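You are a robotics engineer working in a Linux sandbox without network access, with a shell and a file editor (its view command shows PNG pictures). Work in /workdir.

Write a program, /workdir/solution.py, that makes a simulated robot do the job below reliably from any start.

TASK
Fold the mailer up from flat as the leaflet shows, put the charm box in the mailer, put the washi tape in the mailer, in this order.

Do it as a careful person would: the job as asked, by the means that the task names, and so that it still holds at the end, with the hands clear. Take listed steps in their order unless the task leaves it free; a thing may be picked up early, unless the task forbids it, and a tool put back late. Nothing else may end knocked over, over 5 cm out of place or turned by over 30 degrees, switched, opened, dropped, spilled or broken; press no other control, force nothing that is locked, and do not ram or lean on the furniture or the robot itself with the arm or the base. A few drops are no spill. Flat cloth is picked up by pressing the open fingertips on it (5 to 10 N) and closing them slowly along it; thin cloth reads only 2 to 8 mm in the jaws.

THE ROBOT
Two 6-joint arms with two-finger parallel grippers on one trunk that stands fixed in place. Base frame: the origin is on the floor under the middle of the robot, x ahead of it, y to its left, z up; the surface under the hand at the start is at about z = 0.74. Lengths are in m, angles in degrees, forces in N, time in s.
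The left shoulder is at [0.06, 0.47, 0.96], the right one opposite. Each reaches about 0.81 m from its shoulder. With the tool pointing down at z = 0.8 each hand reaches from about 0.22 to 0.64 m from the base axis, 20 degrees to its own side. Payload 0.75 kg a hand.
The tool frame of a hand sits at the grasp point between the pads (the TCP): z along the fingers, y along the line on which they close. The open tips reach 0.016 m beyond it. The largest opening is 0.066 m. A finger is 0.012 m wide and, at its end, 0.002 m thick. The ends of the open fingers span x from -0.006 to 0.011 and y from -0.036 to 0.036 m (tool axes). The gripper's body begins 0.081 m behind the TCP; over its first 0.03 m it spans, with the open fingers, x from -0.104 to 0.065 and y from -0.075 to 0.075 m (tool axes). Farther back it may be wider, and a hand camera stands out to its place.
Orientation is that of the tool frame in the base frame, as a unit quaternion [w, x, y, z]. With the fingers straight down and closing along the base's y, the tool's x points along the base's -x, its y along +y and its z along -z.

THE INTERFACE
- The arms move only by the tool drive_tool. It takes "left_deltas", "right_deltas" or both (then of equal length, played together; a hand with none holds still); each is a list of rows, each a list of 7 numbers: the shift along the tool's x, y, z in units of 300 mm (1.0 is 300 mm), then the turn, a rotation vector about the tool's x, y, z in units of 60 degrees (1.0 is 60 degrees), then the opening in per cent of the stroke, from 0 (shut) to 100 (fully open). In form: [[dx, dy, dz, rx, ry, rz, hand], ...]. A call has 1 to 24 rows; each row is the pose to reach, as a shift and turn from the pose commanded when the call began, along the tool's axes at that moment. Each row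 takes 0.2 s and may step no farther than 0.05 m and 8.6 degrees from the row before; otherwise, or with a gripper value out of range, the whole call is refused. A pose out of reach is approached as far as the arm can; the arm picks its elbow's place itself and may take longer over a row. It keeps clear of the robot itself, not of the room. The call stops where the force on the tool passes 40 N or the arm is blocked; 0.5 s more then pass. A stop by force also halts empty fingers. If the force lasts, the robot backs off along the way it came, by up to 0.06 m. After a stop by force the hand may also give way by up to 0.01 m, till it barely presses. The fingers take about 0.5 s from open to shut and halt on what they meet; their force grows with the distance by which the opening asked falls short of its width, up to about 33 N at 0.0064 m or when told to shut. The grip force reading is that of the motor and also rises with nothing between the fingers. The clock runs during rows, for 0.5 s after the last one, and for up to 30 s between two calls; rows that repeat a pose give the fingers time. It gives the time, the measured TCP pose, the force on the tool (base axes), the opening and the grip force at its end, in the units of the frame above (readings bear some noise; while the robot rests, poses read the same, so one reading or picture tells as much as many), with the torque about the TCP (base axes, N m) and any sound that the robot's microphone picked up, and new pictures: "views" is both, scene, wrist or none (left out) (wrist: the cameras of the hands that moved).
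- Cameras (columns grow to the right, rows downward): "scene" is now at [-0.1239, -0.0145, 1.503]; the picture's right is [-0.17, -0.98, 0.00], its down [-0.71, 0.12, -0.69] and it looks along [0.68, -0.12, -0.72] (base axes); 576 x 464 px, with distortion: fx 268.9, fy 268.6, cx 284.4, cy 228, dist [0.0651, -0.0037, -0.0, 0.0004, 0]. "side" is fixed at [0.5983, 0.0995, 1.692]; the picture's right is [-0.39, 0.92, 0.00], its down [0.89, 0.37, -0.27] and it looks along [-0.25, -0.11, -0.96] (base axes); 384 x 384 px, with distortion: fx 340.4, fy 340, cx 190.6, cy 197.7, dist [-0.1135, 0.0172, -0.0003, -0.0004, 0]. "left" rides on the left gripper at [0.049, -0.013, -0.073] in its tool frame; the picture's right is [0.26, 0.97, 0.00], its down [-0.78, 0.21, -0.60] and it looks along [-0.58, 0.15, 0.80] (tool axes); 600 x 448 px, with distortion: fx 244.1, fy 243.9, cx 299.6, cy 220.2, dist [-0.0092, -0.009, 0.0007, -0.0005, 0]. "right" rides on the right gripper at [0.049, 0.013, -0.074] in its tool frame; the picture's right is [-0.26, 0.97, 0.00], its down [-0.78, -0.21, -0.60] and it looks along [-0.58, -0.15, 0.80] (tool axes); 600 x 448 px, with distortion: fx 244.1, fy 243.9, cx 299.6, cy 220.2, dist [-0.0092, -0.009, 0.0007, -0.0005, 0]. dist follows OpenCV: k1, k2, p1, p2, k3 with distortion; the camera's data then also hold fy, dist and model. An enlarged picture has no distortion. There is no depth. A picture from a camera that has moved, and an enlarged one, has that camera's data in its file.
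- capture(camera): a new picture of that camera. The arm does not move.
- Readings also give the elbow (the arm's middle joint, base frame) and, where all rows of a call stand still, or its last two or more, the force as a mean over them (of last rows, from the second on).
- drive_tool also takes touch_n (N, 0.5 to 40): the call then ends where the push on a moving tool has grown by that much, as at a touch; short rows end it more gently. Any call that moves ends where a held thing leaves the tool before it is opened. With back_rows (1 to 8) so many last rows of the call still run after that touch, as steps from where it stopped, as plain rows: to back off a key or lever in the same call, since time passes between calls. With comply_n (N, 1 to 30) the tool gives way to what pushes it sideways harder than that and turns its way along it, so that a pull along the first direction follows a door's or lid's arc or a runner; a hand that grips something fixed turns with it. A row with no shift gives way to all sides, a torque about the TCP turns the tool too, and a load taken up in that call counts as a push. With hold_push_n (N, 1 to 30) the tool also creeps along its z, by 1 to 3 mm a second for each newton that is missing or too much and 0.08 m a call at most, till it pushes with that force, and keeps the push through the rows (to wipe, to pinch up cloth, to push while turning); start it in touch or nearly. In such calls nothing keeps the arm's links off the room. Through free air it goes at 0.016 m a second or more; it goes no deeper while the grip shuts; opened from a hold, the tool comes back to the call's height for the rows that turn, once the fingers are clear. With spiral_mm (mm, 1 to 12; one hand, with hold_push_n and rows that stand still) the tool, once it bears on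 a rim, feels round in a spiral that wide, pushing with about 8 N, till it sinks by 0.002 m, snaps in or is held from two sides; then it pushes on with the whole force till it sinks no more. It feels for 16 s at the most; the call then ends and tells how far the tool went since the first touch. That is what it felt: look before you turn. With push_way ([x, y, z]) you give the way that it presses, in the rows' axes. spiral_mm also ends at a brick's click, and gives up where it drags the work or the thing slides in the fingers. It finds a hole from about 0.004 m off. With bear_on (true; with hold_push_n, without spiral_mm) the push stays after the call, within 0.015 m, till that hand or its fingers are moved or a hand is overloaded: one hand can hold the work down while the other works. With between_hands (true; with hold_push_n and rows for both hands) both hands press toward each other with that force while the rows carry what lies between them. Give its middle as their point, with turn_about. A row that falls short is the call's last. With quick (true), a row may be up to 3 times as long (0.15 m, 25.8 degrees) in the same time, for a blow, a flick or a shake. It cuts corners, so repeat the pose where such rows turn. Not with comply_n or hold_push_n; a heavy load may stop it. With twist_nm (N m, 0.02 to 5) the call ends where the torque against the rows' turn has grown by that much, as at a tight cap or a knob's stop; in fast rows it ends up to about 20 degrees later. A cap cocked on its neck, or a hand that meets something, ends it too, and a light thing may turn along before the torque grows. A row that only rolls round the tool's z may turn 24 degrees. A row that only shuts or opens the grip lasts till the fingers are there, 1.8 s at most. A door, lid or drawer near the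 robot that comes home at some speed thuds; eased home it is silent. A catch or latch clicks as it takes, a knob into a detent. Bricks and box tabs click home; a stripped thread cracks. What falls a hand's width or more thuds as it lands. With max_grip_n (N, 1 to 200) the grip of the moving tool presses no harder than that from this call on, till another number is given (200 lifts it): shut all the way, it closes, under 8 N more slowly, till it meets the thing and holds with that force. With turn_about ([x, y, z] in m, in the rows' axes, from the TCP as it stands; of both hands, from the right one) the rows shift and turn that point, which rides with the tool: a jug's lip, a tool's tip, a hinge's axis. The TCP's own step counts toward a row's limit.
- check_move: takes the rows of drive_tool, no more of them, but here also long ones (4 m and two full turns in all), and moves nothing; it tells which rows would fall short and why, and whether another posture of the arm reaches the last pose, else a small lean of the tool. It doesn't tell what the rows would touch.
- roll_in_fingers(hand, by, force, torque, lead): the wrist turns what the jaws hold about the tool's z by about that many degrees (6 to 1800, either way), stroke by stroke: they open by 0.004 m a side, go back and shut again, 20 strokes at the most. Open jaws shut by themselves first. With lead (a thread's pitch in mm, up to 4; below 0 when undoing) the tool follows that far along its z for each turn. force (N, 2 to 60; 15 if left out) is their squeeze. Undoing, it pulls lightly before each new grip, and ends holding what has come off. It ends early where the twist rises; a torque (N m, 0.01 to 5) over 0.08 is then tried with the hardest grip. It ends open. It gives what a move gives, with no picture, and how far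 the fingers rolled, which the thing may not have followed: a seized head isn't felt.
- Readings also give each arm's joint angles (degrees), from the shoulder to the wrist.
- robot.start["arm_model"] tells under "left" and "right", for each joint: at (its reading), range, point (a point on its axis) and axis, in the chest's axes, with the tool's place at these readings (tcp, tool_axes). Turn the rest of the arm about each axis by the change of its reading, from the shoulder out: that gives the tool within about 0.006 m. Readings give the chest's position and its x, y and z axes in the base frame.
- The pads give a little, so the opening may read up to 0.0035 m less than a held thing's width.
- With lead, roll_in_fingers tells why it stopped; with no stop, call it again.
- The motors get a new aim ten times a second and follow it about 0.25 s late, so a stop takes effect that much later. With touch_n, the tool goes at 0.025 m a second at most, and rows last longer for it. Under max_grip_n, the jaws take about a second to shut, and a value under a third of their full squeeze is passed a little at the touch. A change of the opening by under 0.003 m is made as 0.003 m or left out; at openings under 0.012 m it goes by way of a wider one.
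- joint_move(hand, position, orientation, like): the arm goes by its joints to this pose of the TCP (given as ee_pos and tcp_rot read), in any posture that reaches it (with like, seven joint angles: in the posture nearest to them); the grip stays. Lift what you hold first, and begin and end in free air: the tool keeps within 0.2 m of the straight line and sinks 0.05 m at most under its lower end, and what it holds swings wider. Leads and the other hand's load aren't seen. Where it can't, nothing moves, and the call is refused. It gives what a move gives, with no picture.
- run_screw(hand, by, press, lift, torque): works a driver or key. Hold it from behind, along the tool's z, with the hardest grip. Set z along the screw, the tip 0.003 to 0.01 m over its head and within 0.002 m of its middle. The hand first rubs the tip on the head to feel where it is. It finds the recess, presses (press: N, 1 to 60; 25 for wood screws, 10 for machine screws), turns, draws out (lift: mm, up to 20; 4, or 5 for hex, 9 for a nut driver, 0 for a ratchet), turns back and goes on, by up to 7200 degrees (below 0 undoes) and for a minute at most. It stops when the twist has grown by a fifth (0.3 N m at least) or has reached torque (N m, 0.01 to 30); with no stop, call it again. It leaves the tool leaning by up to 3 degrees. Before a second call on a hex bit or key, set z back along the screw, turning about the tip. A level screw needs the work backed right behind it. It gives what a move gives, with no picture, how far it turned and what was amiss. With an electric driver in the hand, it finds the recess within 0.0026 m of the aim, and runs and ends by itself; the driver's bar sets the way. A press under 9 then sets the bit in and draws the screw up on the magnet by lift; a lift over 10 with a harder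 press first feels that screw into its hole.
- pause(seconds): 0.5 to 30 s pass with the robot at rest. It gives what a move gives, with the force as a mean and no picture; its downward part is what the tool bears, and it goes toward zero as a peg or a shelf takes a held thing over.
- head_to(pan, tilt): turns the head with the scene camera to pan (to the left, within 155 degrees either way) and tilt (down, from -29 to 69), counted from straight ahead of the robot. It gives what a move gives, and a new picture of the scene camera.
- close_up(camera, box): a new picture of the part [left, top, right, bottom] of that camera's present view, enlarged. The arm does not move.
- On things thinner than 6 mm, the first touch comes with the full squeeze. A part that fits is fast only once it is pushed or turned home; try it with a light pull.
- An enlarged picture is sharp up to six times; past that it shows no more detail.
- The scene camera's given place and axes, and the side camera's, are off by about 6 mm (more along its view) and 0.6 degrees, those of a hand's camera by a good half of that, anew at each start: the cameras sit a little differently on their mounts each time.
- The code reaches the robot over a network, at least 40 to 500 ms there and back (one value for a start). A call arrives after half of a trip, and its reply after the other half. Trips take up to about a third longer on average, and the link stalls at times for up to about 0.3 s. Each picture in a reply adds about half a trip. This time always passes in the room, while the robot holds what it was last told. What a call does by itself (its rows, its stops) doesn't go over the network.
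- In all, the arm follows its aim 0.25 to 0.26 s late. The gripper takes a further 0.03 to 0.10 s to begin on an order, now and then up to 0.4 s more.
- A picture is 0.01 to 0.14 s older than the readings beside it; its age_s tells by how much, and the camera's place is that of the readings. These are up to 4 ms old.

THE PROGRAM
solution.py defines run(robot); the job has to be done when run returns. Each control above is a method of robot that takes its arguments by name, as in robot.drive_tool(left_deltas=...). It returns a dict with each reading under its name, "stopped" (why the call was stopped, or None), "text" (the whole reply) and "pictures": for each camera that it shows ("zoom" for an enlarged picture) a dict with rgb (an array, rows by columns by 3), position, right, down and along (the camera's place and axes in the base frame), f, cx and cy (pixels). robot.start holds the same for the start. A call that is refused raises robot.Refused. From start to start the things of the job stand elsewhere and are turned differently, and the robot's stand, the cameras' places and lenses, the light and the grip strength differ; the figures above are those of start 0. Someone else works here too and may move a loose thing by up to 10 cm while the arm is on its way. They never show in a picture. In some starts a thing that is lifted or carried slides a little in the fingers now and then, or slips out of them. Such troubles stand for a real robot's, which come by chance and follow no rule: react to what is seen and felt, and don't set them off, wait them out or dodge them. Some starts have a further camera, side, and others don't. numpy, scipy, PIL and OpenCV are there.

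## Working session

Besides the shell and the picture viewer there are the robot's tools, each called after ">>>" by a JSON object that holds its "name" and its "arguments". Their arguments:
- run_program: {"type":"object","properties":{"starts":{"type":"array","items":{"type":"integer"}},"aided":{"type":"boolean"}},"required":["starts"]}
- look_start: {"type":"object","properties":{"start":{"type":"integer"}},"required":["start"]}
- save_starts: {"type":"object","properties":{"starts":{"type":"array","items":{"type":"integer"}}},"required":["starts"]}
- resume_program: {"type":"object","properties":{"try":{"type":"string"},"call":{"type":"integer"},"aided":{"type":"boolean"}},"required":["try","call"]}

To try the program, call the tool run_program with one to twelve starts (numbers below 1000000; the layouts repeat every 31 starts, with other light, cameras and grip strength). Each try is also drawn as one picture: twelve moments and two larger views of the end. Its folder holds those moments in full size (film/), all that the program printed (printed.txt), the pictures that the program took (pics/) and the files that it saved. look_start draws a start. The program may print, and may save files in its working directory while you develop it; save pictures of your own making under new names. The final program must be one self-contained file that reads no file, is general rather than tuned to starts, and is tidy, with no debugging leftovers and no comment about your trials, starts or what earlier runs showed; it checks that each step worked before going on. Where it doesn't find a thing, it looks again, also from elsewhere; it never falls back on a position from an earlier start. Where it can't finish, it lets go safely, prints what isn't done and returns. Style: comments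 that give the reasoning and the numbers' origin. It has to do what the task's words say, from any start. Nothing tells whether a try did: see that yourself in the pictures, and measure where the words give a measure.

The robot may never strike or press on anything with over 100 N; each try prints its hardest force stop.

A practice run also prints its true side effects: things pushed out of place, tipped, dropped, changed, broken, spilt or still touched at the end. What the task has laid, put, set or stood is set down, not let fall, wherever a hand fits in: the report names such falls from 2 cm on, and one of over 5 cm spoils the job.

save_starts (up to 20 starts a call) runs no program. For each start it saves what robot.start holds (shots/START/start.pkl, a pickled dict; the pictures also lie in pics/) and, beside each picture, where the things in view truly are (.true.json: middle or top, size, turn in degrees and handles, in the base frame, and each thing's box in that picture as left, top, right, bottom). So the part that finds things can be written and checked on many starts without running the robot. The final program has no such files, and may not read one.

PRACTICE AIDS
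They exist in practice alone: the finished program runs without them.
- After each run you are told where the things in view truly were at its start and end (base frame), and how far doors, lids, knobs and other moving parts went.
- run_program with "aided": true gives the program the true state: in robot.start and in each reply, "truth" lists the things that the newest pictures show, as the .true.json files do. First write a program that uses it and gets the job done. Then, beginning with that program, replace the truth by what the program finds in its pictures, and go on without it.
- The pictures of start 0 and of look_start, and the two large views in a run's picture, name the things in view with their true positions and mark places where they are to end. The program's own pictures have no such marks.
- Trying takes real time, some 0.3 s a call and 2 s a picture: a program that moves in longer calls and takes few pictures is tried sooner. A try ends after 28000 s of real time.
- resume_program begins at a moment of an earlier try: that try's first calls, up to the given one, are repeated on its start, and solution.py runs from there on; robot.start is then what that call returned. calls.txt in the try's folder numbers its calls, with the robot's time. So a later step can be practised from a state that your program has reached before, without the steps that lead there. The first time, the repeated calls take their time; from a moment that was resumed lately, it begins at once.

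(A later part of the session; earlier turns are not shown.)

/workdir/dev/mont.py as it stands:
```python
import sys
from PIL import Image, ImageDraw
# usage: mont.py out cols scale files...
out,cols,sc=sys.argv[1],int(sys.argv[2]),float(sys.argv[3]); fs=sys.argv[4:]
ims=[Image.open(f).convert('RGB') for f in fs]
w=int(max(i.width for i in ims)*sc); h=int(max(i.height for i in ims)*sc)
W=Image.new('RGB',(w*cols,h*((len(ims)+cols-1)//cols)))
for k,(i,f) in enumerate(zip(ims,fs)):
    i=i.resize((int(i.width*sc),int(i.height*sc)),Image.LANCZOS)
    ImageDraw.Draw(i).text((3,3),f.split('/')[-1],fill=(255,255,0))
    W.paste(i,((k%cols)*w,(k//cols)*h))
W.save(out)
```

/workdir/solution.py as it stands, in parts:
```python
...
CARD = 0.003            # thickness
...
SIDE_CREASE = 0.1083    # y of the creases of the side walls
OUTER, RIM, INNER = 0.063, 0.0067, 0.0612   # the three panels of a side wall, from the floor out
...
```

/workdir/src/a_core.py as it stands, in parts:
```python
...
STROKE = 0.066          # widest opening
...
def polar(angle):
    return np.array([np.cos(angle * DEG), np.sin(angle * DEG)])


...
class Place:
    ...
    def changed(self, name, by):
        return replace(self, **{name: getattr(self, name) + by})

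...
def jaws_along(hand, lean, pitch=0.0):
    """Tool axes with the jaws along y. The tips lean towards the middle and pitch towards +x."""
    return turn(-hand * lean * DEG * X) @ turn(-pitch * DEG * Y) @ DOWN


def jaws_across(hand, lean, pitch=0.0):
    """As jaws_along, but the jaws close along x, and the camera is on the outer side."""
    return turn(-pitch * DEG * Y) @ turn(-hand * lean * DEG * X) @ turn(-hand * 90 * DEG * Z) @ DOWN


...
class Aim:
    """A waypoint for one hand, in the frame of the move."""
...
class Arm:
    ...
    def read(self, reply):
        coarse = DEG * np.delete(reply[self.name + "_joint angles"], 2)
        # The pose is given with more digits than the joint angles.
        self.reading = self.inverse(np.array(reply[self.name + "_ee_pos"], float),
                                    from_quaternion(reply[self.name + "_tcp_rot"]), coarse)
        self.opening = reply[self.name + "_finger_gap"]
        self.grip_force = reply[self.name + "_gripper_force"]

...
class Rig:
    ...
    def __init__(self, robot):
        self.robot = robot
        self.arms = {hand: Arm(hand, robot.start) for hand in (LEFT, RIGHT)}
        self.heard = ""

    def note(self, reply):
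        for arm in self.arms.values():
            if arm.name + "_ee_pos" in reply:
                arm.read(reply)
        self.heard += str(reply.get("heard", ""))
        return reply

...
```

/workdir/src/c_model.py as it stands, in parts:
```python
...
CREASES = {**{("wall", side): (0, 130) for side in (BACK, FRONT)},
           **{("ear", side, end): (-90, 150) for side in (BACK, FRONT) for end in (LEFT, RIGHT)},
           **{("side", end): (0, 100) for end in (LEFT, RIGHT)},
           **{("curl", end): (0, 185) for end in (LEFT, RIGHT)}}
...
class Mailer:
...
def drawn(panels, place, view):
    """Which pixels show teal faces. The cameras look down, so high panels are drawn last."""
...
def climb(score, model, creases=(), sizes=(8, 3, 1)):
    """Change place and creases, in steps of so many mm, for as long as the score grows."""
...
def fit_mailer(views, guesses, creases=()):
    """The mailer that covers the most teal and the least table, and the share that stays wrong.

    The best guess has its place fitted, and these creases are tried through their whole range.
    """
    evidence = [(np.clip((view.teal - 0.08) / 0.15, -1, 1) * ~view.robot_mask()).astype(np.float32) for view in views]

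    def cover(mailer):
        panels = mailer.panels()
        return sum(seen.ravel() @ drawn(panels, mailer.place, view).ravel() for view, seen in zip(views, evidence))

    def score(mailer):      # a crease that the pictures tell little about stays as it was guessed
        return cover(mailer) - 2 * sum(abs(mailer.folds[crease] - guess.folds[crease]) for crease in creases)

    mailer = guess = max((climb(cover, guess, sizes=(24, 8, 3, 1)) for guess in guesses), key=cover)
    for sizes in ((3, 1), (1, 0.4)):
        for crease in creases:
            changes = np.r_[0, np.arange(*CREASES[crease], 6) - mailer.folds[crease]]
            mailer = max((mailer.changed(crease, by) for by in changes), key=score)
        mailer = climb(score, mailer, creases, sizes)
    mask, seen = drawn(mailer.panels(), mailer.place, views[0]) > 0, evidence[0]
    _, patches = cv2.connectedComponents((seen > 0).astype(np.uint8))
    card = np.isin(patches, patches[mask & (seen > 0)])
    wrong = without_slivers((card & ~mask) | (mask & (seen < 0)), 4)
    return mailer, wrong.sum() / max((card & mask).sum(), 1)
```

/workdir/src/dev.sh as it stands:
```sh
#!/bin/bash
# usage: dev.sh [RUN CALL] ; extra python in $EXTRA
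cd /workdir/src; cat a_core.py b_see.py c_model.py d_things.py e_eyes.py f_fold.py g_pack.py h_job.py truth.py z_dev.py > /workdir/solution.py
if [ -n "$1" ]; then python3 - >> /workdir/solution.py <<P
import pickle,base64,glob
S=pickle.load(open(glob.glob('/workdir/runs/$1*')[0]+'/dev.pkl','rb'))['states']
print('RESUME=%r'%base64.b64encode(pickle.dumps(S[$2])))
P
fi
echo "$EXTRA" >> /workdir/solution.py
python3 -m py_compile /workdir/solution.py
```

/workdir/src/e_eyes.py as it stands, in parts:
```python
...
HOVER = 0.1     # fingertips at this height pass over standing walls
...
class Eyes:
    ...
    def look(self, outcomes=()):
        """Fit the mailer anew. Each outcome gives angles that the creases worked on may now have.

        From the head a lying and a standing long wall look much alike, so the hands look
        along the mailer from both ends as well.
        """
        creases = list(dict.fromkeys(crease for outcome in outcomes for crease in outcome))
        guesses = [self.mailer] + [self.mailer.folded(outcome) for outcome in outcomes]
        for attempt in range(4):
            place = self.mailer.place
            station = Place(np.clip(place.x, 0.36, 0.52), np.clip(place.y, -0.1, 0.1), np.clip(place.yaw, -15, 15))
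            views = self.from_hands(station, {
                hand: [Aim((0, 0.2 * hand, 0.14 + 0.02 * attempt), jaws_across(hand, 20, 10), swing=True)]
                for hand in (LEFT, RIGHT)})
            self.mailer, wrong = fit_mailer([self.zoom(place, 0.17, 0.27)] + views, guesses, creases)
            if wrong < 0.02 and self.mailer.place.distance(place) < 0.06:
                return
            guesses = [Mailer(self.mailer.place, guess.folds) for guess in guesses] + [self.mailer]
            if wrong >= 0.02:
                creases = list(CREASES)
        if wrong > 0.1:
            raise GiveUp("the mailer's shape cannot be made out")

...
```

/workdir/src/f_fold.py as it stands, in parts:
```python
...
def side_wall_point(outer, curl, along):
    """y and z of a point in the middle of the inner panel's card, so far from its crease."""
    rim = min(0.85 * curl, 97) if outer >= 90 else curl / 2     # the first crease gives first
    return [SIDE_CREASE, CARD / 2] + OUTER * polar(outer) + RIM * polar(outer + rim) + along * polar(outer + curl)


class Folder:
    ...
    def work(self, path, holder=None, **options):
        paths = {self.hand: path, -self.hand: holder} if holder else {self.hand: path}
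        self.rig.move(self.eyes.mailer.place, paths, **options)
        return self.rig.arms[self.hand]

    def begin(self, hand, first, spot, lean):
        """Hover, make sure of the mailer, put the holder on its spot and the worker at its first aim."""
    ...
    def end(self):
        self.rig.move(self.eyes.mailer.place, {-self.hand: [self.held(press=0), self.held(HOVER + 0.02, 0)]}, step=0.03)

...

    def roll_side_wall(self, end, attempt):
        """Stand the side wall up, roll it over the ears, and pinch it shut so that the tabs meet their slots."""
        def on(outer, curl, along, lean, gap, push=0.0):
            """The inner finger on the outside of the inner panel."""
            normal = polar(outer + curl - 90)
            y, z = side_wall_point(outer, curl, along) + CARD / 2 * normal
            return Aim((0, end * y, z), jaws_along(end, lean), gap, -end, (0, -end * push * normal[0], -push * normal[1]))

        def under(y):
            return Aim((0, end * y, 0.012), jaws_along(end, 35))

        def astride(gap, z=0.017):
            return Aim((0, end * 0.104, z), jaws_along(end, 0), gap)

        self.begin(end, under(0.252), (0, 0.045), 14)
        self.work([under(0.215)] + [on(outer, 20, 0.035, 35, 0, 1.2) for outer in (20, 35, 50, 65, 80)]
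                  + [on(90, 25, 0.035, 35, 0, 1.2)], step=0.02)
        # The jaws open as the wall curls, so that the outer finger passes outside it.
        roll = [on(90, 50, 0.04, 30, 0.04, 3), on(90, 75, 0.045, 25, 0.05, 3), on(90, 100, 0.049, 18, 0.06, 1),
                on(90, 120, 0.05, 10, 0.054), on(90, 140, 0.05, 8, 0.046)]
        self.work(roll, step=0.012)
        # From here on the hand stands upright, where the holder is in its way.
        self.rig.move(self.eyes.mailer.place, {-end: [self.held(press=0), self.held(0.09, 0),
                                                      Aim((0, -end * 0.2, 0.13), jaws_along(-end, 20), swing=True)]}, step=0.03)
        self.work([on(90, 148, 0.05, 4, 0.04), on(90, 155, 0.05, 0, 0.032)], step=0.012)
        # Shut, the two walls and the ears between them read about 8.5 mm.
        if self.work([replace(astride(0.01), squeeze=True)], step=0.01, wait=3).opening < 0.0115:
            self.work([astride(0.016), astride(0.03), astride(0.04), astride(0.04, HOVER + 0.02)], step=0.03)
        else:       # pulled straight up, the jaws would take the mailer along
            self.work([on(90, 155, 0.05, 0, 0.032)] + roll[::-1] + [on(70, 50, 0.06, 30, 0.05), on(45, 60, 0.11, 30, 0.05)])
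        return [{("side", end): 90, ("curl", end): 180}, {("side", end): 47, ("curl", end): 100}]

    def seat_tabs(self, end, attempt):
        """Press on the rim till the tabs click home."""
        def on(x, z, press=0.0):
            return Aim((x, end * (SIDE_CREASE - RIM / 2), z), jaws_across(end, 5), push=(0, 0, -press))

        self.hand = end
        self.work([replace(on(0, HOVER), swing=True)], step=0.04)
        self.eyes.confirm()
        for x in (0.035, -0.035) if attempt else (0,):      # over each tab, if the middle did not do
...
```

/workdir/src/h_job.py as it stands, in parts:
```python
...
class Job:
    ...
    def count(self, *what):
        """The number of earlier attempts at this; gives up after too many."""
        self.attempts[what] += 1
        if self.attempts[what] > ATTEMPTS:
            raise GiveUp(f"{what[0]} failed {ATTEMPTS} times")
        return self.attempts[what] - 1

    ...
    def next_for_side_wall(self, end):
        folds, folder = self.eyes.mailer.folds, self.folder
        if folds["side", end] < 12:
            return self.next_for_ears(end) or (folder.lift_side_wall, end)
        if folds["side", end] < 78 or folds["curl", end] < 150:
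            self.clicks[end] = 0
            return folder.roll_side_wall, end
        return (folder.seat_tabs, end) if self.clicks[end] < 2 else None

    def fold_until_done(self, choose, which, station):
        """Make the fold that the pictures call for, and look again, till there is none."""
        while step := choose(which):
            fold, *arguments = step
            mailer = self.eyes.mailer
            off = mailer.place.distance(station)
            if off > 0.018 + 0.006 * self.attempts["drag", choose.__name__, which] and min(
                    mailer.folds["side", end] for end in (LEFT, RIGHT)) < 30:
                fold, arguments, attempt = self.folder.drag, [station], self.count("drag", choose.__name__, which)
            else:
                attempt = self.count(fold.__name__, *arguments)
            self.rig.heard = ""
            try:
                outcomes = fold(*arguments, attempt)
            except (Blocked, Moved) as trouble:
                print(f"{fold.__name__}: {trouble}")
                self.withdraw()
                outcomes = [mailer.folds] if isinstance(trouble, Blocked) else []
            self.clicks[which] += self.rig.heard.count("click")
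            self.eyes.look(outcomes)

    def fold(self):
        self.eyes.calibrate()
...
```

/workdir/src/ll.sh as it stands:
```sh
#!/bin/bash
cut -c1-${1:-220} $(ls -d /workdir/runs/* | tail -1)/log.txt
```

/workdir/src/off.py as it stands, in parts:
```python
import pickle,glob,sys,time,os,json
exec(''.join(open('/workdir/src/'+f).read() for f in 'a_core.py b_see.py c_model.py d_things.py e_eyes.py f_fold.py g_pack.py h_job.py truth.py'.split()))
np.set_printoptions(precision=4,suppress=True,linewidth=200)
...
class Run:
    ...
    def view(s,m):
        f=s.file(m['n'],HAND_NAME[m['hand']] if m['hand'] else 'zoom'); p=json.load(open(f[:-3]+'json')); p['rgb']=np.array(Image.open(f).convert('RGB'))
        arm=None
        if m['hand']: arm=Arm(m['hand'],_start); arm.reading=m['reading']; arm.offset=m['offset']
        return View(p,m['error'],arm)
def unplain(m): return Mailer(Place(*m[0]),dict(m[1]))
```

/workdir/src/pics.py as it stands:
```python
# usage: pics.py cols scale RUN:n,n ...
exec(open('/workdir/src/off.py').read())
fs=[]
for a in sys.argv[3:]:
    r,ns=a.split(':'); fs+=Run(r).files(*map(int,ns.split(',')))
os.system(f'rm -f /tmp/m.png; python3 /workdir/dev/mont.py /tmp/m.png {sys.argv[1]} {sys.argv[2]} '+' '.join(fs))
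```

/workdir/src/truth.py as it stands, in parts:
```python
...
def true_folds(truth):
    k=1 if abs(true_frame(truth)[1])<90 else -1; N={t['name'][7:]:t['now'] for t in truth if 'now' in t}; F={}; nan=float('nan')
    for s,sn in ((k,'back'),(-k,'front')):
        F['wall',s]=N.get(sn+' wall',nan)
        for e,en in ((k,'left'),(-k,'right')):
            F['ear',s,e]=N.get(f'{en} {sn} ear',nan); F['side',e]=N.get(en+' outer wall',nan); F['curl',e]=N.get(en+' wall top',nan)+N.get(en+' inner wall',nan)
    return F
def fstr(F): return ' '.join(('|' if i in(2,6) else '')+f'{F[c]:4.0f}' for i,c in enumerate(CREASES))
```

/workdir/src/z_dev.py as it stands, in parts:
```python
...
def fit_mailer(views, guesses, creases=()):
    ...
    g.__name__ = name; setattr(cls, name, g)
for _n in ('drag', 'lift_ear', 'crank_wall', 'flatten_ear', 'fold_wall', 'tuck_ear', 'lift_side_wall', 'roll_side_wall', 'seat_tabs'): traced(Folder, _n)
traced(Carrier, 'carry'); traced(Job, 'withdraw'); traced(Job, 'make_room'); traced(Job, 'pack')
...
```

```bash
cd /workdir/src; python3 - <<'E'
p='f_fold.py'; s=open(p).read()
a=s.index('    def roll_side_wall')
s=s[:a]+'''    def roll_side_wall(self, end, attempt):
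        """Stand the side wall up, roll it over the ears, and lock it."""
        def on(outer, curl, along, lean, gap, push=0.0):
            """The inner finger on the outside of the inner panel."""
            normal = polar(outer + curl - 90)
            y, z = side_wall_point(outer, curl, along) + CARD / 2 * normal
            return Aim((0, end * y, z), jaws_along(end, lean), gap, -end,
                       (0, -end * push * normal[0], -push * normal[1]))

        def under(y):
            return Aim((0, end * y, 0.012), jaws_along(end, 35))

        self.begin(end, under(0.252), (0, 0.045), 14)
        self.work([under(0.215)] + [on(outer, 20, 0.035, 35, 0, 1.2) for outer in (20, 35, 50, 65, 80)]
                  + [on(90, 25, 0.035, 35, 0, 1.2)], step=0.02)
        # The jaws open as the wall curls, so that the outer finger passes outside it.
        self.work([on(90, 50, 0.04, 30, 0.04, 3), on(90, 75, 0.045, 25, 0.05, 3), on(90, 100, 0.049, 18, 0.06, 1),
                   on(90, 120, 0.05, 10, 0.054), on(90, 140, 0.05, 8, 0.046), on(90, 148, 0.052, 4, 0.04),
                   on(90, 155, 0.054, 0, 0.032)], step=0.012)
        return self.clinch(end)

    def astride(self, end, gap, z=0.014, press=0.0):
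        return Aim((0, end * (SIDE_CREASE - RIM / 2), z), jaws_along(end, 0), gap, push=(0, 0, -press),
                   squeeze=gap < 0.012)

    def clinch(self, end):
        """Pinch the rolled wall shut, and slide the pinch down: that draws the tabs into their slots."""
        arm, clicks = self.rig.arms[end], self.rig.clicks + 2
        # The tabs scrape over the floor and may jam; each new pinch takes them farther.
        for _ in range(5):
            self.work([self.astride(end, 0.01)], step=0.01, wait=4, max_grip_n=200)
            if arm.opening < 0.0115:        # the two walls and the ears between them read 8.5 mm
                break
            self.work([self.astride(end, max(arm.opening + 0.002, 0.012))], wait=1)
        for press in (10, 15, 20, 25):
            if arm.opening < 0.0115 and self.rig.clicks < clicks:
                self.work([self.astride(end, 0.01, press=press)], wait=2, max_grip_n=14)
        self.work([self.astride(end, 0.01)])
        # Wide open, the jaws cannot take a wall along that springs back.
        self.work([self.astride(end, STROKE), self.astride(end, STROKE, HOVER + 0.02)], step=0.03, max_grip_n=200)
        self.end()
        return [{("side", end): 90, ("curl", end): 180}, {("side", end): 47, ("curl", end): 100}]

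    def lock_side_wall(self, end, attempt):
        """For a wall that stays rolled, though its tabs have not clicked."""
        self.begin(end, self.astride(end, 0.05), (0, 0.045), 14)
        return self.clinch(end)
'''
open(p,'w').write(s)
p='a_core.py'; s=open(p).read()
s=s.replace('''        self.heard = ""
''','''        self.clicks = 0         # heard so far
''').replace('''self.heard += str(reply.get("heard", ""))''','''self.clicks += str(reply.get("heard", "")).count("click")''')
open(p,'w').write(s)
p='h_job.py'; s=open(p).read()
s=s.replace('''            self.rig.heard = ""
''','''            clicks = self.rig.clicks
''').replace('''            self.clicks[which] += self.rig.heard.count("click")
            self.eyes.look(outcomes)
''','''            self.eyes.look(outcomes)
            self.clicks[which] += self.rig.clicks - clicks
''').replace('folder.seat_tabs','folder.lock_side_wall')
open(p,'w').write(s)
p='z_dev.py'; s=open(p).read()
s=s.replace("'seat_tabs'","'lock_side_wall'")
open(p,'w').write(s)

p='e_eyes.py'; s=open(p).read()
s=s.replace("hand: [Aim((0, 0.2 * hand, 0.14 + 0.02 * attempt), jaws_across(hand, 20, 10), swing=True)]","hand: [Aim((0, 0.2 * hand, 0.14 + 0.02 * attempt), jaws_across(hand, 20, 10), STROKE, swing=True)]")
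open(p,'w').write(s)
p='c_model.py'; s=open(p).read()
a=s.index('    def score(mailer):      # a crease'); b=s.index('    mask, seen = drawn(mailer')
s=s[:a]+'''    def refined(guess):
        def score(mailer):      # a crease that the pictures tell little about stays as it was guessed
            return cover(mailer) - 2 * sum(abs(mailer.folds[crease] - guess.folds[crease]) for crease in creases)

        mailer = climb(cover, guess, sizes=(24, 8, 3, 1))
        for sizes in ((3, 1), (1, 0.4)):
            for crease in creases:
                changes = np.r_[0, np.arange(*CREASES[crease], 6) - mailer.folds[crease]]
                mailer = max((mailer.changed(crease, by) for by in changes), key=score)
            mailer = climb(score, mailer, creases, sizes)
        return mailer

    mailer = max(map(refined, guesses), key=cover)
'''+s[b:]
s=s.replace("The best guess has its place fitted, and these creases are tried through their whole range.","Each guess has its place fitted, and these creases are tried through their whole range.")
open(p,'w').write(s)
E
cat > /tmp/t20.py <<'E'
exec(open('/workdir/src/off.py').read())
for name in sys.argv[1:]:
  R=Run(name)
  for f in R.fits:
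    if 'guesses' in f and len(f['views'])>1:
        V=[R.view(m) for m in f['views']]
        m,w=fit_mailer(V,[unplain(g) for g in f['guesses']],f['creases']); T=true_folds(f['truth'])
        e=max(abs(m.folds[c]-T[c]) if T[c]==T[c] else 0 for c in CREASES); e0=max(abs(f['result'][1][c]-T[c]) if T[c]==T[c] else 0 for c in CREASES)
        if e>5 or e0>5: print(name,f['views'][0]['n'],f'{w:.3f} old {e0:.0f} new {e:.0f}',fstr(m.folds),'T',fstr(T))
E
OMP_NUM_THREADS=1 python3 /tmp/t20.py 050_start7 050_start0 | sed 's/  */ /g'; ./dev.sh 050_start3 228
```

```text
050_start7 96 0.004 old 73 new 1 77 0 | -13 -18 0 0 | 0 0 0 0 T 77 nan | -13 -17 0 1 | 0 0 1 0
050_start7 105 0.004 old 73 new 73 4 0 | 13 17 0 0 | 0 0 0 0 T 77 nan | -11 -17 0 1 | 0 0 1 0
050_start7 114 0.004 old 73 new 73 4 0 | 12 17 0 0 | 0 0 0 0 T 77 nan | -11 -17 0 1 | -0 0 1 0
050_start7 123 0.004 old 73 new 73 4 0 | 12 17 0 0 | 0 0 0 0 T 77 nan | -11 -17 0 1 | 0 0 1 0
050_start7 132 0.004 old 72 new 72 5 0 | 12 17 0 0 | 0 0 0 0 T 77 nan | -11 -17 0 1 | 0 0 1 0
050_start7 144 0.004 old 59 new 59 5 0 | 10 17 0 0 | 0 0 0 0 T 64 0 | -7 -12 1 nan | 0 -0 0 0
050_start7 146 0.003 old 59 new 59 5 0 | 13 17 0 0 | 0 0 0 0 T 64 0 | -7 -12 1 1 | 0 -0 0 0
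050_start7 155 0.017 old 64 new 64 5 0 | 13 17 0 0 | 0 0 0 0 T 68 nan | -7 -12 1 1 | 0 -0 1 1
050_start0 110 0.004 old 76 new 2 78 0 | -18 -19 0 0 | 0 0 0 0 T 78 nan | -16 -18 0 1 | 0 0 1 0
050_start0 120 0.004 old 20 new 20 30 0 | 21 17 0 0 | 0 0 0 0 T 31 nan | 20 -2 0 1 | 0 0 0 0
050_start0 127 0.004 old 20 new 20 29 0 | 10 17 0 0 | 0 0 0 0 T 31 nan | 10 -2 0 1 | 0 0 0 0
050_start0 197 0.008 old 89 new 2 85 73 | -36 -36 6 0 | 0 0 0 0 T nan 73 | -35 -35 5 -1 | -0 0 0 0
050_start0 199 0.007 old 95 new 1 85 73 | -36 -36 6 0 | 0 0 0 0 T nan 73 | -35 -35 5 -1 | -0 0 0 0
050_start0 201 0.007 old 95 new 1 85 73 | -36 -36 6 0 | 0 0 0 0 T 84 nan | -35 -35 5 -1 | -0 0 0 0
050_start0 203 0.007 old 95 new 1 85 72 | -36 -35 6 0 | 0 0 0 0 T nan 73 | -35 -35 5 -1 | -0 0 0 0
050_start0 214 0.030 old 96 new 96 84 130 | 93 -36 -90 -90 | 0 0 0 0 T nan 73 | 92 -35 6 -1 | 0 0 0 0
050_start0 216 0.028 old 96 new 96 85 130 | 93 -36 -90 -89 | 0 0 0 1 T nan 73 | 92 -35 6 -1 | 0 0 0 0
050_start0 218 0.028 old 96 new 96 85 130 | 92 -36 -90 -90 | 0 0 1 1 T 85 nan | 92 -35 6 -1 | 0 0 0 0
050_start0 220 0.028 old 96 new 96 85 130 | 93 -36 -90 -90 | 0 0 0 0 T nan 73 | 92 -35 6 -1 | 0 0 0 0
050_start0 231 0.029 old 89 new 89 85 130 | 93 -36 97 -90 | 0 0 0 1 T nan 70 | 91 -35 91 -1 | 0 0 0 0
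050_start0 278 0.006 old 7 new 2 85 70 | 92 92 92 94 | 15 0 19 1 T nan 70 | 91 91 91 94 | 14 0 20 0
050_start0 289 0.015 old 5 new 5 85 70 | 92 92 92 94 | 49 0 76 1 T 84 nan | 91 90 87 93 | 51 0 75 0
050_start0 294 0.012 old 5 new 5 85 70 | 92 92 92 94 | 49 0 76 1 T 84 nan | 91 90 87 93 | 51 0 74 0
050_start0 303 0.057 old 17 new 17 85 70 | 92 92 92 94 | 49 0 76 1 T nan 73 | 91 90 75 93 | 42 -0 74 1
050_start0 316 0.017 old 12 new 12 86 72 | 94 90 79 90 | 49 0 76 2 T nan 74 | 91 90 91 93 | 51 0 74 1
050_start0 325 0.028 old 7 new 7 86 72 | 94 90 79 90 | 49 0 76 2 T nan 73 | 91 90 86 93 | 45 0 74 1
```

>>> {"name": "resume_program", "arguments": {"try": "050_start3", "call": 228, "aided": true}}

```text
start 3: the program ran to its end; ended at 685 s after 108 calls; force stops 1, the hardest at 40 N; side effects: none; picture: runs/053_start3/film.png
truly, at the start (base frame, m): mailer middle [0.448, -0.043, 0.741], turned -94.0 degrees; charm box middle [0.389, 0.324, 0.753], turned 138.0 degrees; mailer inside top [0.452, -0.044, 0.743], turned -94.0 degrees; washi tape middle [0.384, -0.335, 0.75], turned -81.0 degrees; mailer right front ear middle [0.342, -0.171, 0.741], turned to 0.0 degrees (shut 90.0, open 0.0); mailer right wall top middle [0.436, -0.218, 0.741], turned to 0.0 degrees (shut 90.0, open 0.0); mailer right outer wall middle [0.438, -0.183, 0.741], turned to 0.0 degrees (shut 90.0, open 0.0); mailer right inner wall middle [0.433, -0.252, 0.741], turned to 0.0 degrees (shut 90.0, open 0.0); mailer left front ear middle [0.362, 0.098, 0.741], turned to 0.0 degrees (shut 90.0, open 0.0); mailer front wall middle [0.351, -0.036, 0.741], turned to 0.0 degrees (shut 90.0, open 0.0); mailer right back ear middle [0.535, -0.185, 0.741], turned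 to 0.0 degrees (shut 90.0, open 0.0); sequin pot middle [0.53, -0.33, 0.759], turned -90.0 degrees; mailer left outer wall middle [0.459, 0.096, 0.741], turned to 0.0 degrees (shut 90.0, open 0.0); mailer left wall top middle [0.461, 0.131, 0.741], turned to 0.0 degrees (shut 90.0, open 0.0); mailer left inner wall middle [0.464, 0.165, 0.741], turned to 0.0 degrees (shut 90.0, open 0.0); mailer back wall middle [0.546, -0.051, 0.741], turned to 0.0 degrees (shut 90.0, open 0.0)
truly, at the end (base frame, m): mailer middle [0.445, -0.005, 0.741], turned -97.0 degrees; charm box middle [0.446, 0.023, 0.756], turned 173.0 degrees; mailer inside top [0.449, -0.005, 0.743], turned -97.0 degrees; washi tape middle [0.437, -0.048, 0.753], turned -28.0 degrees; mailer right wall top middle [0.432, -0.109, 0.805], turned to 80.2 degrees (shut 90.0, open 0.0); mailer left wall top middle [0.458, 0.1, 0.805], turned to 80.1 degrees (shut 90.0, open 0.0); mailer left front ear middle [0.421, 0.104, 0.772], turned to 89.6 degrees (shut 90.0, open 0.0); mailer right outer wall middle [0.432, -0.113, 0.773], turned to 89.6 degrees (shut 90.0, open 0.0); mailer right front ear middle [0.396, -0.105, 0.772], turned to 89.6 degrees (shut 90.0, open 0.0); mailer right inner wall middle [0.433, -0.106, 0.775], turned to 99.0 degrees (shut 90.0, open 0.0); mailer left outer wall middle [0.458, 0.103, 0.773], turned to 89.6 degrees (shut 90.0, open 0.0); mailer left inner wall middle [0.457, 0.096, 0.775], turned to 99.2 degrees (shut 90.0, open 0.0); mailer right back ear middle [0.469, -0.114, 0.772], turned to 89.6 degrees (shut 90.0, open 0.0); sequin pot middle [0.53, -0.33, 0.759], turned -90.0 degrees; mailer left back ear middle [0.495, 0.095, 0.772], turned to 89.6 degrees (shut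 90.0, open 0.0); mailer front wall middle [0.379, 0.003, 0.773], turned to 89.1 degrees (shut 90.0, open 0.0)
truly, parts that move: mailer right front ear turns from 90 (shut) to 0 (open) degrees: 0 at the start, -78.8 to 172 on the way, 89.6 at the end; mailer right wall top turns from 90 (shut) to 0 (open) degrees: 0 at the start, 0 to 99.5 on the way, 80.2 at the end; mailer right outer wall turns from 90 (shut) to 0 (open) degrees: 0 at the start, -0.1 to 90.4 on the way, 89.6 at the end; mailer right inner wall turns from 90 (shut) to 0 (open) degrees: 0 at the start, 0 to 109.8 on the way, 99 at the end; mailer left front ear turns from 90 (shut) to 0 (open) degrees: 0 at the start, -78.8 to 172 on the way, 89.6 at the end; mailer front wall turns from 90 (shut) to 0 (open) degrees: 0 at the start, 0 to 161.6 on the way, 89.1 at the end; mailer right back ear turns from 90 (shut) to 0 (open) degrees: 0 at the start, -75.7 to 172 on the way, 89.6 at the end; mailer left outer wall turns from 90 (shut) to 0 (open) degrees: 0 at the start, -0.1 to 90.5 on the way, 89.6 at the end
Stopped: the washi tape is not to be seen. Not done: put the washi tape in.
```

```bash
/workdir/src/ll.sh 200
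```

```text
  #230 t=492 7r L(-1 203 138) e(-1 3 -2) g66.0/0.1 F3 R(-1 -201 140) e(-1 -1 -0) g66.0/0.1 F0  nan 87 | 94 91 93 91 | 19 0 8 0 rim 7/0 @445,-3,-7 
 LOOK #231 (456.2 0.2 -6.7) wrong 0.018 cpu 0.1 err(11.5 2.8 0.5)
     est    86   90 |  96   92   95   93 |  19    0    8    0
     true  nan   87 |  94   91   93   91 |  19    0    8    0
roll_side_wall [1, 0] after #231 t=492.5
  #232 t=497 17r L(-1 253 108) e(-1 1 -2) g0.0/19.3 F5 R(1 -46 108) e(1 -1 -2) g0.0/21.5 F7  85 87 | 94 91 93 91 | 19 0 8 0 rim 7/0 @445,-3,-7 
 conf #233 (457.2 0.2 -6.7) wrong 0.007 cpu 0.0 err(12.4 2.8 0.6)
  #234 t=500 11r L(2 254 11) e(2 2 -1) g0.0/19.6 F5 R(0 -47 3) e(0 -2 -0) g0.0/21.7 F21  85 87 | 94 91 93 91 | 19 0 8 0 rim 7/0 @445,-3,-7 
  #235 t=503 14r L(2 95 102) e(2 3 -1) g0.0/19.4 F8  85 87 | 94 91 93 91 | 90 0 24 0 rim 17/0 @445,-3,-7 
  #236 t=506 14r L(2 96 18) e(2 3 3) g30.6/1.9 F8  86 87 | 92 91 92 91 | 90 0 155 0 rim 99/0 @445,-3,-7 
  #237 t=508 6r L(3 107 19) e(3 2 5) g8.5/13.2 F4  86 87 | 90 91 90 91 | 90 0 180 0 rim 70/0 @445,-3,-7 
  #238 t=510 5r L(3 107 19) e(3 2 5) g8.5/13.7 F12  86 87 | 90 91 90 91 | 90 0 180 0 rim 73/0 @445,-3,-7 
  #239 t=511 4r L(3 107 19) e(3 2 5) g8.8/13.8 F16  86 87 | 90 91 90 91 | 90 0 180 0 rim 78/0 @445,-3,-7 
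  #240 t=512 4r L(1 107 13) e(1 2 -1) g8.8/14.2 F14  87 87 | 90 91 90 91 | 90 0 180 0 rim 80/0 @445,-3,-7  heard: click, click
  #241 t=514 5r L(0 107 12) e(0 2 -2) g8.5/13.5 F9  87 87 | 90 91 90 91 | 90 0 180 0 rim 80/0 @444,-3,-7 
  #242 t=518 9r L(1 108 118) e(1 3 -2) g65.6/0.1 F3  88 88 | 90 91 90 91 | 90 0 179 0 rim 80/0 @444,-3,-7 
  #243 t=520 8r R(1 -43 115) e(1 2 -5) g0.0/22.5 F3  88 88 | 90 91 90 91 | 90 0 179 0 rim 80/0 @444,-3,-7 
  #244 t=524 19r L(-0 201 140) e(-0 1 -0) g65.6/0.1 F7 R(-1 -200 138) e(-1 0 -2) g66.0/0.1 F6  nan 88 | 90 91 90 91 | 90 0 179 0 rim 80/0 @444,-3,-7 
 LOOK #245 (454.8 0.6 -6.1) wrong 0.002 cpu 2.1 err(10.8 3.3 0.8)
     est    86   90 |  96   92   95   93 |  90    0  181    0
     true  nan   88 |  90   91   90   91 |  90    0  179    0
lift_side_wall [-1, 0] after #245 t=524.1
  #246 t=530 17r L(1 48 110) e(1 3 -0) g0.0/20.9 F8 R(-3 -232 114) e(-3 -0 -4) g34.3/0.1 F1  88 88 | 90 91 90 91 | 90 0 179 0 rim 80/0 @444,-3,-7 
 conf #247 (454.4 0.6 -5.9) wrong 0.005 cpu 0.0 err(10.4 3.4 1.0)
  #248 t=533 11r L(-1 48 3) e(-1 3 0) g0.0/20.8 F21 R(-3 -235 8) e(-3 -3 1) g34.3/0.1 F18  88 88 | 90 91 90 91 | 90 0 179 0 rim 80/0 @444,-3,-7 
  #249 t=535 5r L(-1 48 3) e(-1 3 -0) g0.0/20.8 F23 R(2 -227 8) e(2 -3 1) g34.7/1.1 F22  88 88 | 90 91 90 91 | 90 0 179 0 rim 80/0 @444,-3,-7 
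  #250 t=536 1r L(-1 48 3) e(-1 3 -0) g0.0/21.4 F24 R(2 -223 8) e(2 1 1) g35.0/2.2 F14  88 88 | 90 91 90 91 | 90 0 179 0 rim 80/0 @444,-3,-7 
  #251 t=537 1r L(-1 48 3) e(-1 3 -0) g0.0/21.5 F25 R(2 -222 8) e(2 1 1) g35.4/2.4 F12  88 88 | 90 91 90 91 | 90 0 179 0 rim 80/0 @444,-3,-7 
  #252 t=538 1r L(-1 48 3) e(-1 3 -0) g0.0/21.0 F23 R(3 -222 9) e(3 2 1) g36.0/4.8 F18  88 88 | 90 91 90 91 | 90 0 179 0 rim 80/0 @444,-3,-7 
  #253 t=542 22r L(-1 48 3) e(-1 3 0) g0.0/21.0 F22 R(-2 -158 103) e(-2 7 1) g34.3/0.1 F5  88 88 | 90 91 90 91 | 90 0 179 8 rim 80/5 @445,-3,-7 
  #254 t=544 7r L(-1 48 3) e(-1 3 0) g0.0/21.2 F21 R(0 -233 127) e(0 0 -0) g34.3/0.1 F5  88 88 | 90 91 90 91 | 90 0 179 8 rim 80/5 @445,-3,-7 
  #255 t=547 8r L(-1 47 119) e(-1 2 -1) g0.0/21.0 F3  88 88 | 90 91 90 91 | 90 0 179 8 rim 80/5 @445,-3,-7 
  #256 t=551 18r L(-1 203 138) e(-1 3 -2) g66.0/0.0 F7 R(2 -201 141) e(2 -1 1) g66.0/0.0 F3  nan 88 | 90 91 90 91 | 90 0 179 8 rim 80/5 @445,-3,-7 
 LOOK #257 (455.2 0.2 -5.7) wrong 0.003 cpu 0.8 err(10.4 2.9 1.0)
     est    86   90 |  96   92   95   93 |  90    0  181    6
     true  nan   88 |  90   91   90   91 |  90    0  179    8
lift_side_wall [-1, 1] after #257 t=550.8
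  #258 t=556 17r L(-1 48 109) e(-1 3 -1) g0.0/22.2 F9 R(-3 -232 113) e(-3 -0 -4) g33.0/0.0 F2  88 88 | 90 91 90 91 | 90 0 179 8 rim 80/5 @445,-3,-7 
 conf #259 (454.8 0.6 -5.7) wrong 0.006 cpu 0.0 err(10.0 3.4 1.0)
  #260 t=559 11r L(-2 47 3) e(-2 2 0) g0.0/21.0 F20 R(-2 -234 8) e(-2 -3 1) g33.0/0.0 F17  88 88 | 90 91 90 91 | 90 0 179 8 rim 80/5 @445,-3,-7 
  #261 t=561 5r L(-2 48 3) e(-2 3 -0) g0.0/21.8 F23 R(2 -228 8) e(2 -4 1) g33.3/0.5 F22  88 88 | 90 91 90 91 | 90 0 179 8 rim 80/5 @445,-3,-7 
  #262 t=562 1r L(-2 47 3) e(-2 2 0) g0.0/21.7 F24 R(3 -224 8) e(3 -0 1) g33.3/0.7 F17  88 88 | 90 91 90 91 | 90 0 179 8 rim 80/5 @445,-3,-7 
  #263 t=563 1r L(-2 47 3) e(-2 2 0) g0.0/22.0 F25 R(-1 -213 8) e(-1 10 1) g33.3/0.2 F7  88 88 | 90 91 90 91 | 90 1 179 13 rim 80/7 @445,-3,-7 
  #264 t=564 1r L(-2 47 3) e(-2 2 0) g0.0/21.7 F25 R(-3 -209 9) e(-3 15 2) g33.3/0.5 F6  88 88 | 90 91 90 91 | 90 2 179 16 rim 80/9 @445,-3,-7 
  #265 t=568 22r L(-2 47 3) e(-2 2 -0) g0.0/21.9 F21 R(-3 -161 102) e(-3 4 0) g33.3/1.2 F6  88 88 | 90 91 90 91 | 90 42 179 28 rim 80/16 @445,-4,-7 
  #266 t=570 7r L(-2 47 3) e(-2 2 0) g0.0/21.6 F22 R(-0 -233 126) e(-0 1 -1) g33.0/0.0 F4  88 88 | 90 91 90 91 | 90 16 179 13 rim 80/8 @445,-4,-7 
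  #267 t=573 8r L(-2 46 116) e(-2 1 -4) g0.0/22.3 F3  88 88 | 90 91 90 91 | 90 16 179 13 rim 80/8 @445,-4,-7 
  #268 t=577 18r L(-0 201 139) e(-0 1 -1) g66.0/0.0 F6 R(1 -199 141) e(1 1 1) g66.0/0.0 F3  nan 88 | 90 91 90 91 | 90 16 179 13 rim 80/8 @445,-4,-7 
 LOOK #269 (455.2 -0.2 -6.1) wrong 0.003 cpu 0.7 err(10.2 3.5 0.8)
     est    86   90 |  96   92   95   93 |  90   18  181    8
     true  nan   88 |  90   91   90   91 |  90   16  179   13
roll_side_wall [-1, 0] after #269 t=576.9
  #270 t=582 17r L(-0 49 109) e(-0 4 -1) g0.0/21.1 F8 R(-2 -253 107) e(-2 -1 -3) g0.0/21.2 F2  88 88 | 90 nan 90 91 | 90 16 179 13 rim 80/8 @445,-4,-7 
 conf #271 (455.2 -0.6 -6.1) wrong 0.002 cpu 0.1 err(10.2 3.2 0.8)
  #272 t=585 11r L(-2 48 3) e(-2 3 0) g0.0/21.4 F23 R(1 -253 11) e(1 -1 -1) g0.0/22.2 F4  88 88 | 90 nan 90 91 | 90 16 179 13 rim 80/8 @445,-4,-7 
  #273 t=588 14r R(-2 -93 102) e(-2 -1 -1) g0.0/22.0 F7  88 88 | 90 91 90 91 | 90 90 179 26 rim 80/15 @445,-4,-7 
  #274 t=592 14r R(3 -94 19) e(3 -0 3) g30.6/1.0 F7  88 88 | 90 91 90 91 | 90 90 179 154 rim 80/100 @445,-4,-7 
  #275 t=593 6r R(3 -104 21) e(3 1 7) g8.2/27.9 F7  88 88 | 90 90 90 90 | 90 90 179 180 rim 80/70 @445,-4,-7 
  #276 t=595 5r R(4 -104 21) e(4 0 7) g8.5/14.8 F13  88 88 | 90 90 90 90 | 90 90 179 180 rim 80/74 @445,-4,-7 
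  #277 t=596 4r R(3 -105 20) e(3 0 6) g8.8/15.1 F16  88 88 | 90 90 90 90 | 90 90 179 180 rim 80/80 @445,-4,-7 
  #278 t=598 4r R(2 -105 13) e(2 -0 -1) g8.8/13.1 F15  88 88 | 90 90 90 90 | 90 90 179 180 rim 80/80 @445,-4,-7  heard: click, click
  #279 t=600 5r R(0 -105 12) e(0 0 -2) g8.8/12.9 F7  88 88 | 90 90 90 90 | 90 90 179 180 rim 80/80 @445,-4,-7 
  #280 t=602 9r R(-1 -107 117) e(-1 -2 -3) g65.6/0.1 F3  89 89 | 90 90 90 90 | 90 90 179 179 rim 80/80 @445,-4,-7 
  #281 t=604 8r L(1 45 117) e(1 0 -3) g0.0/20.8 F3  89 89 | 90 90 90 90 | 90 90 179 179 rim 80/80 @445,-5,-7 
  #282 t=609 18r L(1 201 141) e(1 1 1) g66.0/0.1 F7 R(-1 -200 138) e(-1 0 -2) g65.6/0.0 F4  nan 89 | 90 90 90 90 | 90 90 179 179 rim 80/80 @445,-5,-7 
 LOOK #283 (455.8 -1.6 -6.7) wrong 0.003 cpu 1.4 err(10.8 3.1 0.2)
     est    86   90 |  96   92   95   93 |  90   90  181  178
     true  nan   89 |  90   90   90   90 |  90   90  179  179
pack [Kind(name='charm box', width=0.05, thickness=0.026, is_round=False, coloured=0.012, tint=(0.14, 0.04))] after #283 t=608.7
  #284 t=614 17r L(-84 245 271) e(1 1 1) g66.0/0.1 F3 R(-28 -252 273) e(-1 1 3) g65.6/0.1 F3  nan 89 | 90 90 90 90 | 90 90 179 179 rim 80/80 @445,-5,-7 
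 find #285 charm box (396.3 377.0 -42.1) edge=False true (386 375 753) yaw 138.0 tilt 0
 find #286 charm box (395.6 375.8 -41.2) edge=False true (386 375 753) yaw 138.0 tilt 0
carry [Thing(kind=Kind(name='charm box', width=0.05, thickness=0.026, is_round=False, coloured=0.012, tint=(0.14, 0.04)), place=Place(x=np.float64(0.3955670629976671), y=np.float64(0.3758055971986607)
  #288 t=617 8r L(-105 369 133) e(-2 1 3) g66.0/0.1 F6  nan 89 | 90 90 90 90 | 90 90 179 179 rim 80/80 @445,-5,-7 
  #289 t=618 3r L(-104 372 81) e(-1 4 -4) g66.0/0.1 F2  nan 89 | 90 90 90 90 | 90 90 179 179 rim 80/80 @445,-5,-7 
 find #289 charm box (395.0 375.3 -41.2) edge=False true (386 375 753) yaw 138.0 tilt 0
  #290 t=620 6r L(-105 371 2) e(-1 4 -4) g66.0/0.1 F2  nan 89 | 90 90 90 90 | 90 90 179 179 rim 80/80 @445,-5,-7 
  #291 t=623 7r L(-106 373 0) e(-2 5 -6) g47.3/9.7 F2  nan 89 | 90 90 90 90 | 90 90 179 179 rim 80/80 @445,-5,-7 
  #292 t=625 5r L(-103 371 93) e(1 4 -1) g47.3/9.5 F3  nan 89 | 90 90 90 90 | 90 90 179 179 rim 80/80 @445,-5,-7 
 conf #293 (455.8 -2.0 -6.6) wrong 0.003 cpu 0.1 err(10.8 2.7 0.3)
  #294 t=628 15r L(-2 27 93) e(-2 -1 -1) g47.3/9.7 F12  89 89 | 90 90 90 90 | 90 90 179 179 rim 80/80 @445,-5,-7 
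  #295 t=631 10r L(-3 30 6) e(-3 2 -2) g47.3/10.1 F2  89 89 | 90 90 90 90 | 90 90 179 179 rim 80/80 @445,-5,-7 
  #296 t=632 4r L(-5 31 4) e(-5 3 -5) g61.2/0.1 F1  89 89 | 90 90 90 90 | 90 90 179 179 rim 80/80 @445,-5,-7 
  #297 t=634 7r L(-2 29 118) e(-2 1 -2) g61.2/0.1 F3  89 89 | 90 90 90 90 | 90 90 179 179 rim 80/80 @445,-5,-7 
  #298 t=637 9r L(-83 248 268) e(1 5 -2) g64.3/0.1 F6 R(-26 -253 277) e(0 0 7) g65.6/0.1 F2  nan 89 | 90 90 90 90 | 90 90 179 179 rim 80/80 @445,-5,-7 
 find #299 charm box (457.2 26.0 -97.6) edge=False true (446 23 756) yaw 173.0 tilt 0
 find #300 charm box (460.0 25.8 -94.8) edge=False true (446 23 756) yaw 173.0 tilt 0
pack [Kind(name='washi tape', width=0.044, thickness=0.02, is_round=True, coloured=0.02, tint=(-0.7, -0.03))] after #300 t=636.8
  #301 t=638 1r L(-85 249 267) e(0 5 -3) g64.3/0.0 F6 R(-26 -253 277) e(0 0 7) g65.6/0.1 F1  89 89 | 90 90 90 90 | 90 90 179 179 rim 80/80 @445,-5,-7 
 find #302 washi tape (399.3 -331.6 -84.3) edge=False true (384 -335 750) yaw -81.0 tilt 0
 find #303 washi tape (399.2 -332.0 -89.0) edge=False true (384 -335 750) yaw -81.0 tilt 0
carry [Thing(kind=Kind(name='washi tape', width=0.044, thickness=0.02, is_round=True, coloured=0.02, tint=(-0.7, -0.03)), place=Place(x=np.float64(0.39924195944967245), y=np.float64(-0.332016220951275
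  #305 t=640 6r R(-20 -336 130) e(-2 -1 0) g65.6/0.1 F2  nan 89 | 90 90 90 90 | 90 90 179 179 rim 80/80 @445,-5,-7 
  #306 t=641 3r R(-19 -337 85) e(-1 -2 0) g65.6/0.1 F2  nan 89 | 90 90 90 90 | 90 90 179 179 rim 80/80 @445,-5,-7 
 find #306 washi tape (398.9 -332.8 -87.1) edge=False true (384 -335 750) yaw -81.0 tilt 0
  #307 t=644 7r R(-22 -339 3) e(-3 -4 -3) g65.6/0.2 F2  nan 89 | 90 90 90 90 | 90 90 179 179 rim 80/80 @445,-5,-7 
  #308 t=647 7r R(-21 -340 2) e(-3 -4 -4) g41.5/10.2 F3  nan 89 | 90 90 90 90 | 90 90 179 179 rim 80/80 @445,-5,-7 
  #309 t=648 5r R(-16 -336 94) e(2 -1 0) g41.5/9.8 F3  nan 89 | 90 90 90 90 | 90 90 179 179 rim 80/80 @445,-5,-7 
 conf #310 (456.2 -2.0 -6.7) wrong 0.091 cpu 0.1 err(11.2 2.7 0.1)
  #311 t=652 12r R(-1 -46 92) e(-1 -1 -2) g41.5/9.9 F11  89 89 | 90 90 90 90 | 90 90 179 179 rim 80/80 @445,-5,-7 
  #312 t=654 10r R(-1 -47 5) e(-1 -2 -3) g41.5/10.0 F3  89 89 | 90 90 90 90 | 90 90 179 179 rim 80/80 @445,-5,-7 
  #313 t=656 4r R(-2 -48 6) e(-2 -3 -3) g54.7/0.0 F8  89 89 | 90 90 90 90 | 90 90 179 179 rim 80/80 @445,-5,-7 
  #314 t=658 7r R(-2 -46 117) e(-2 -1 -3) g54.7/0.0 F3  89 89 | 90 90 90 90 | 90 90 179 179 rim 80/80 @445,-5,-7 
  #315 t=661 14r L(-85 250 268) e(-1 6 -2) g64.3/0.1 F3 R(-28 -252 268) e(-1 1 -2) g63.6/0.0 F6  nan 89 | 90 90 90 90 | 90 90 179 179 rim 80/80 @445,-5,-7 
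 find #316 washi tape None true (437 -48 753) yaw -28.0 tilt 0
 find #317 washi tape None true (437 -48 753) yaw -28.0 tilt 0
 find #318 washi tape None true (437 -48 753) yaw -28.0 tilt 0
  #319 t=663 6r L(-157 437 269) e(-0 1 -1) g64.3/0.1 F4 R(-53 -456 269) e(-0 1 -1) g63.6/0.1 F4  nan nan | nan 90 90 90 | 90 90 179 179 rim 80/80 @445,-5,-7 
 find #320 washi tape None true (437 -48 753) yaw -28.0 tilt 0
 find #321 washi tape None true (437 -48 753) yaw -28.0 tilt 0
 find #322 washi tape None true (437 -48 753) yaw -28.0 tilt 0
  #323 t=666 7r L(-177 188 270) e(1 6 -0) g64.3/0.1 F6 R(-130 -217 267) e(1 -2 -3) g63.6/0.0 F5  nan 89 | 90 90 90 90 | 90 90 179 179 rim 80/80 @445,-5,-7 
 find #324 washi tape None true (437 -48 753) yaw -28.0 tilt 0
 find #325 washi tape None true (437 -48 753) yaw -28.0 tilt 0
 find #326 washi tape None true (437 -48 753) yaw -28.0 tilt 0
  #327 t=668 8r L(-150 391 182) e(2 4 2) g64.3/0.2 F4  nan 89 | 90 90 90 90 | 90 90 179 179 rim 80/80 @445,-5,-7 
 find #327 washi tape None true (437 -48 753) yaw -28.0 tilt 0
  #328 t=670 8r L(49 411 177) e(2 1 -3) g64.3/0.0 F6  nan 89 | 90 90 90 90 | 90 90 179 179 rim 80/80 @445,-5,-7 
 find #328 washi tape None true (437 -48 753) yaw -28.0 tilt 0
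  #329 t=673 9r L(33 109 177) e(1 2 -3) g64.3/0.0 F8  89 89 | 90 90 90 nan | 90 90 179 179 rim 80/80 @445,-5,-7 
 find #329 washi tape None true (437 -48 753) yaw -28.0 tilt 0
  #330 t=675 6r L(-84 248 271) e(0 4 1) g64.3/0.0 F5 R(-28 -253 268) e(-1 1 -2) g63.6/0.1 F5  nan 89 | 90 90 90 90 | 90 90 179 179 rim 80/80 @445,-5,-7 
  #331 t=677 7r R(-60 -410 181) e(-1 -2 1) g63.6/0.0 F4  nan 89 | 90 90 90 90 | 90 90 179 179 rim 80/80 @445,-5,-7 
 find #331 washi tape None true (437 -48 753) yaw -28.0 tilt 0
  #332 t=679 8r R(139 -388 177) e(-1 -3 -3) g63.6/0.1 F6  nan 89 | 90 90 90 nan | 90 90 179 179 rim 80/80 @445,-5,-7 
 find #332 washi tape None true (437 -48 753) yaw -28.0 tilt 0
  #333 t=681 9r R(50 -93 177) e(-5 -0 -3) g63.6/0.1 F4  89 89 | 90 90 90 90 | 90 90 179 179 rim 80/80 @445,-5,-7 
 find #333 washi tape None true (437 -48 753) yaw -28.0 tilt 0
  #334 t=683 6r L(-86 249 270) e(-1 5 0) g64.3/0.0 F5 R(-27 -253 269) e(-1 -0 -1) g63.6/0.2 F5  nan 89 | 90 90 90 90 | 90 90 179 179 rim 80/80 @445,-5,-7 
 !! pack: GiveUp the washi tape is not to be seen
withdraw [] after #334 t=683.1
  #335 t=684 3r L(-86 249 270) e(-0 0 0) g64.3/0.0 F4 R(-29 -254 269) e(-1 -1 0) g63.6/0.0 F4  nan 89 | 90 90 90 90 | 90 90 179 179 rim 80/80 @445,-5,-7 
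  #336 t=685 1r L(-85 245 270) e(-0 1 -0) g64.3/0.0 F5 R(-29 -255 269) e(-3 -2 -1) g63.6/0.1 F4  nan 89 | 90 90 90 90 | 90 90 179 179 rim 80/80 @445,-5,-7 
END #336 t=685.0
```

```bash
cd /workdir; python3 src/pics.py 3 0.85 053:282,283,316,329,333
```

```text
(no output)
```

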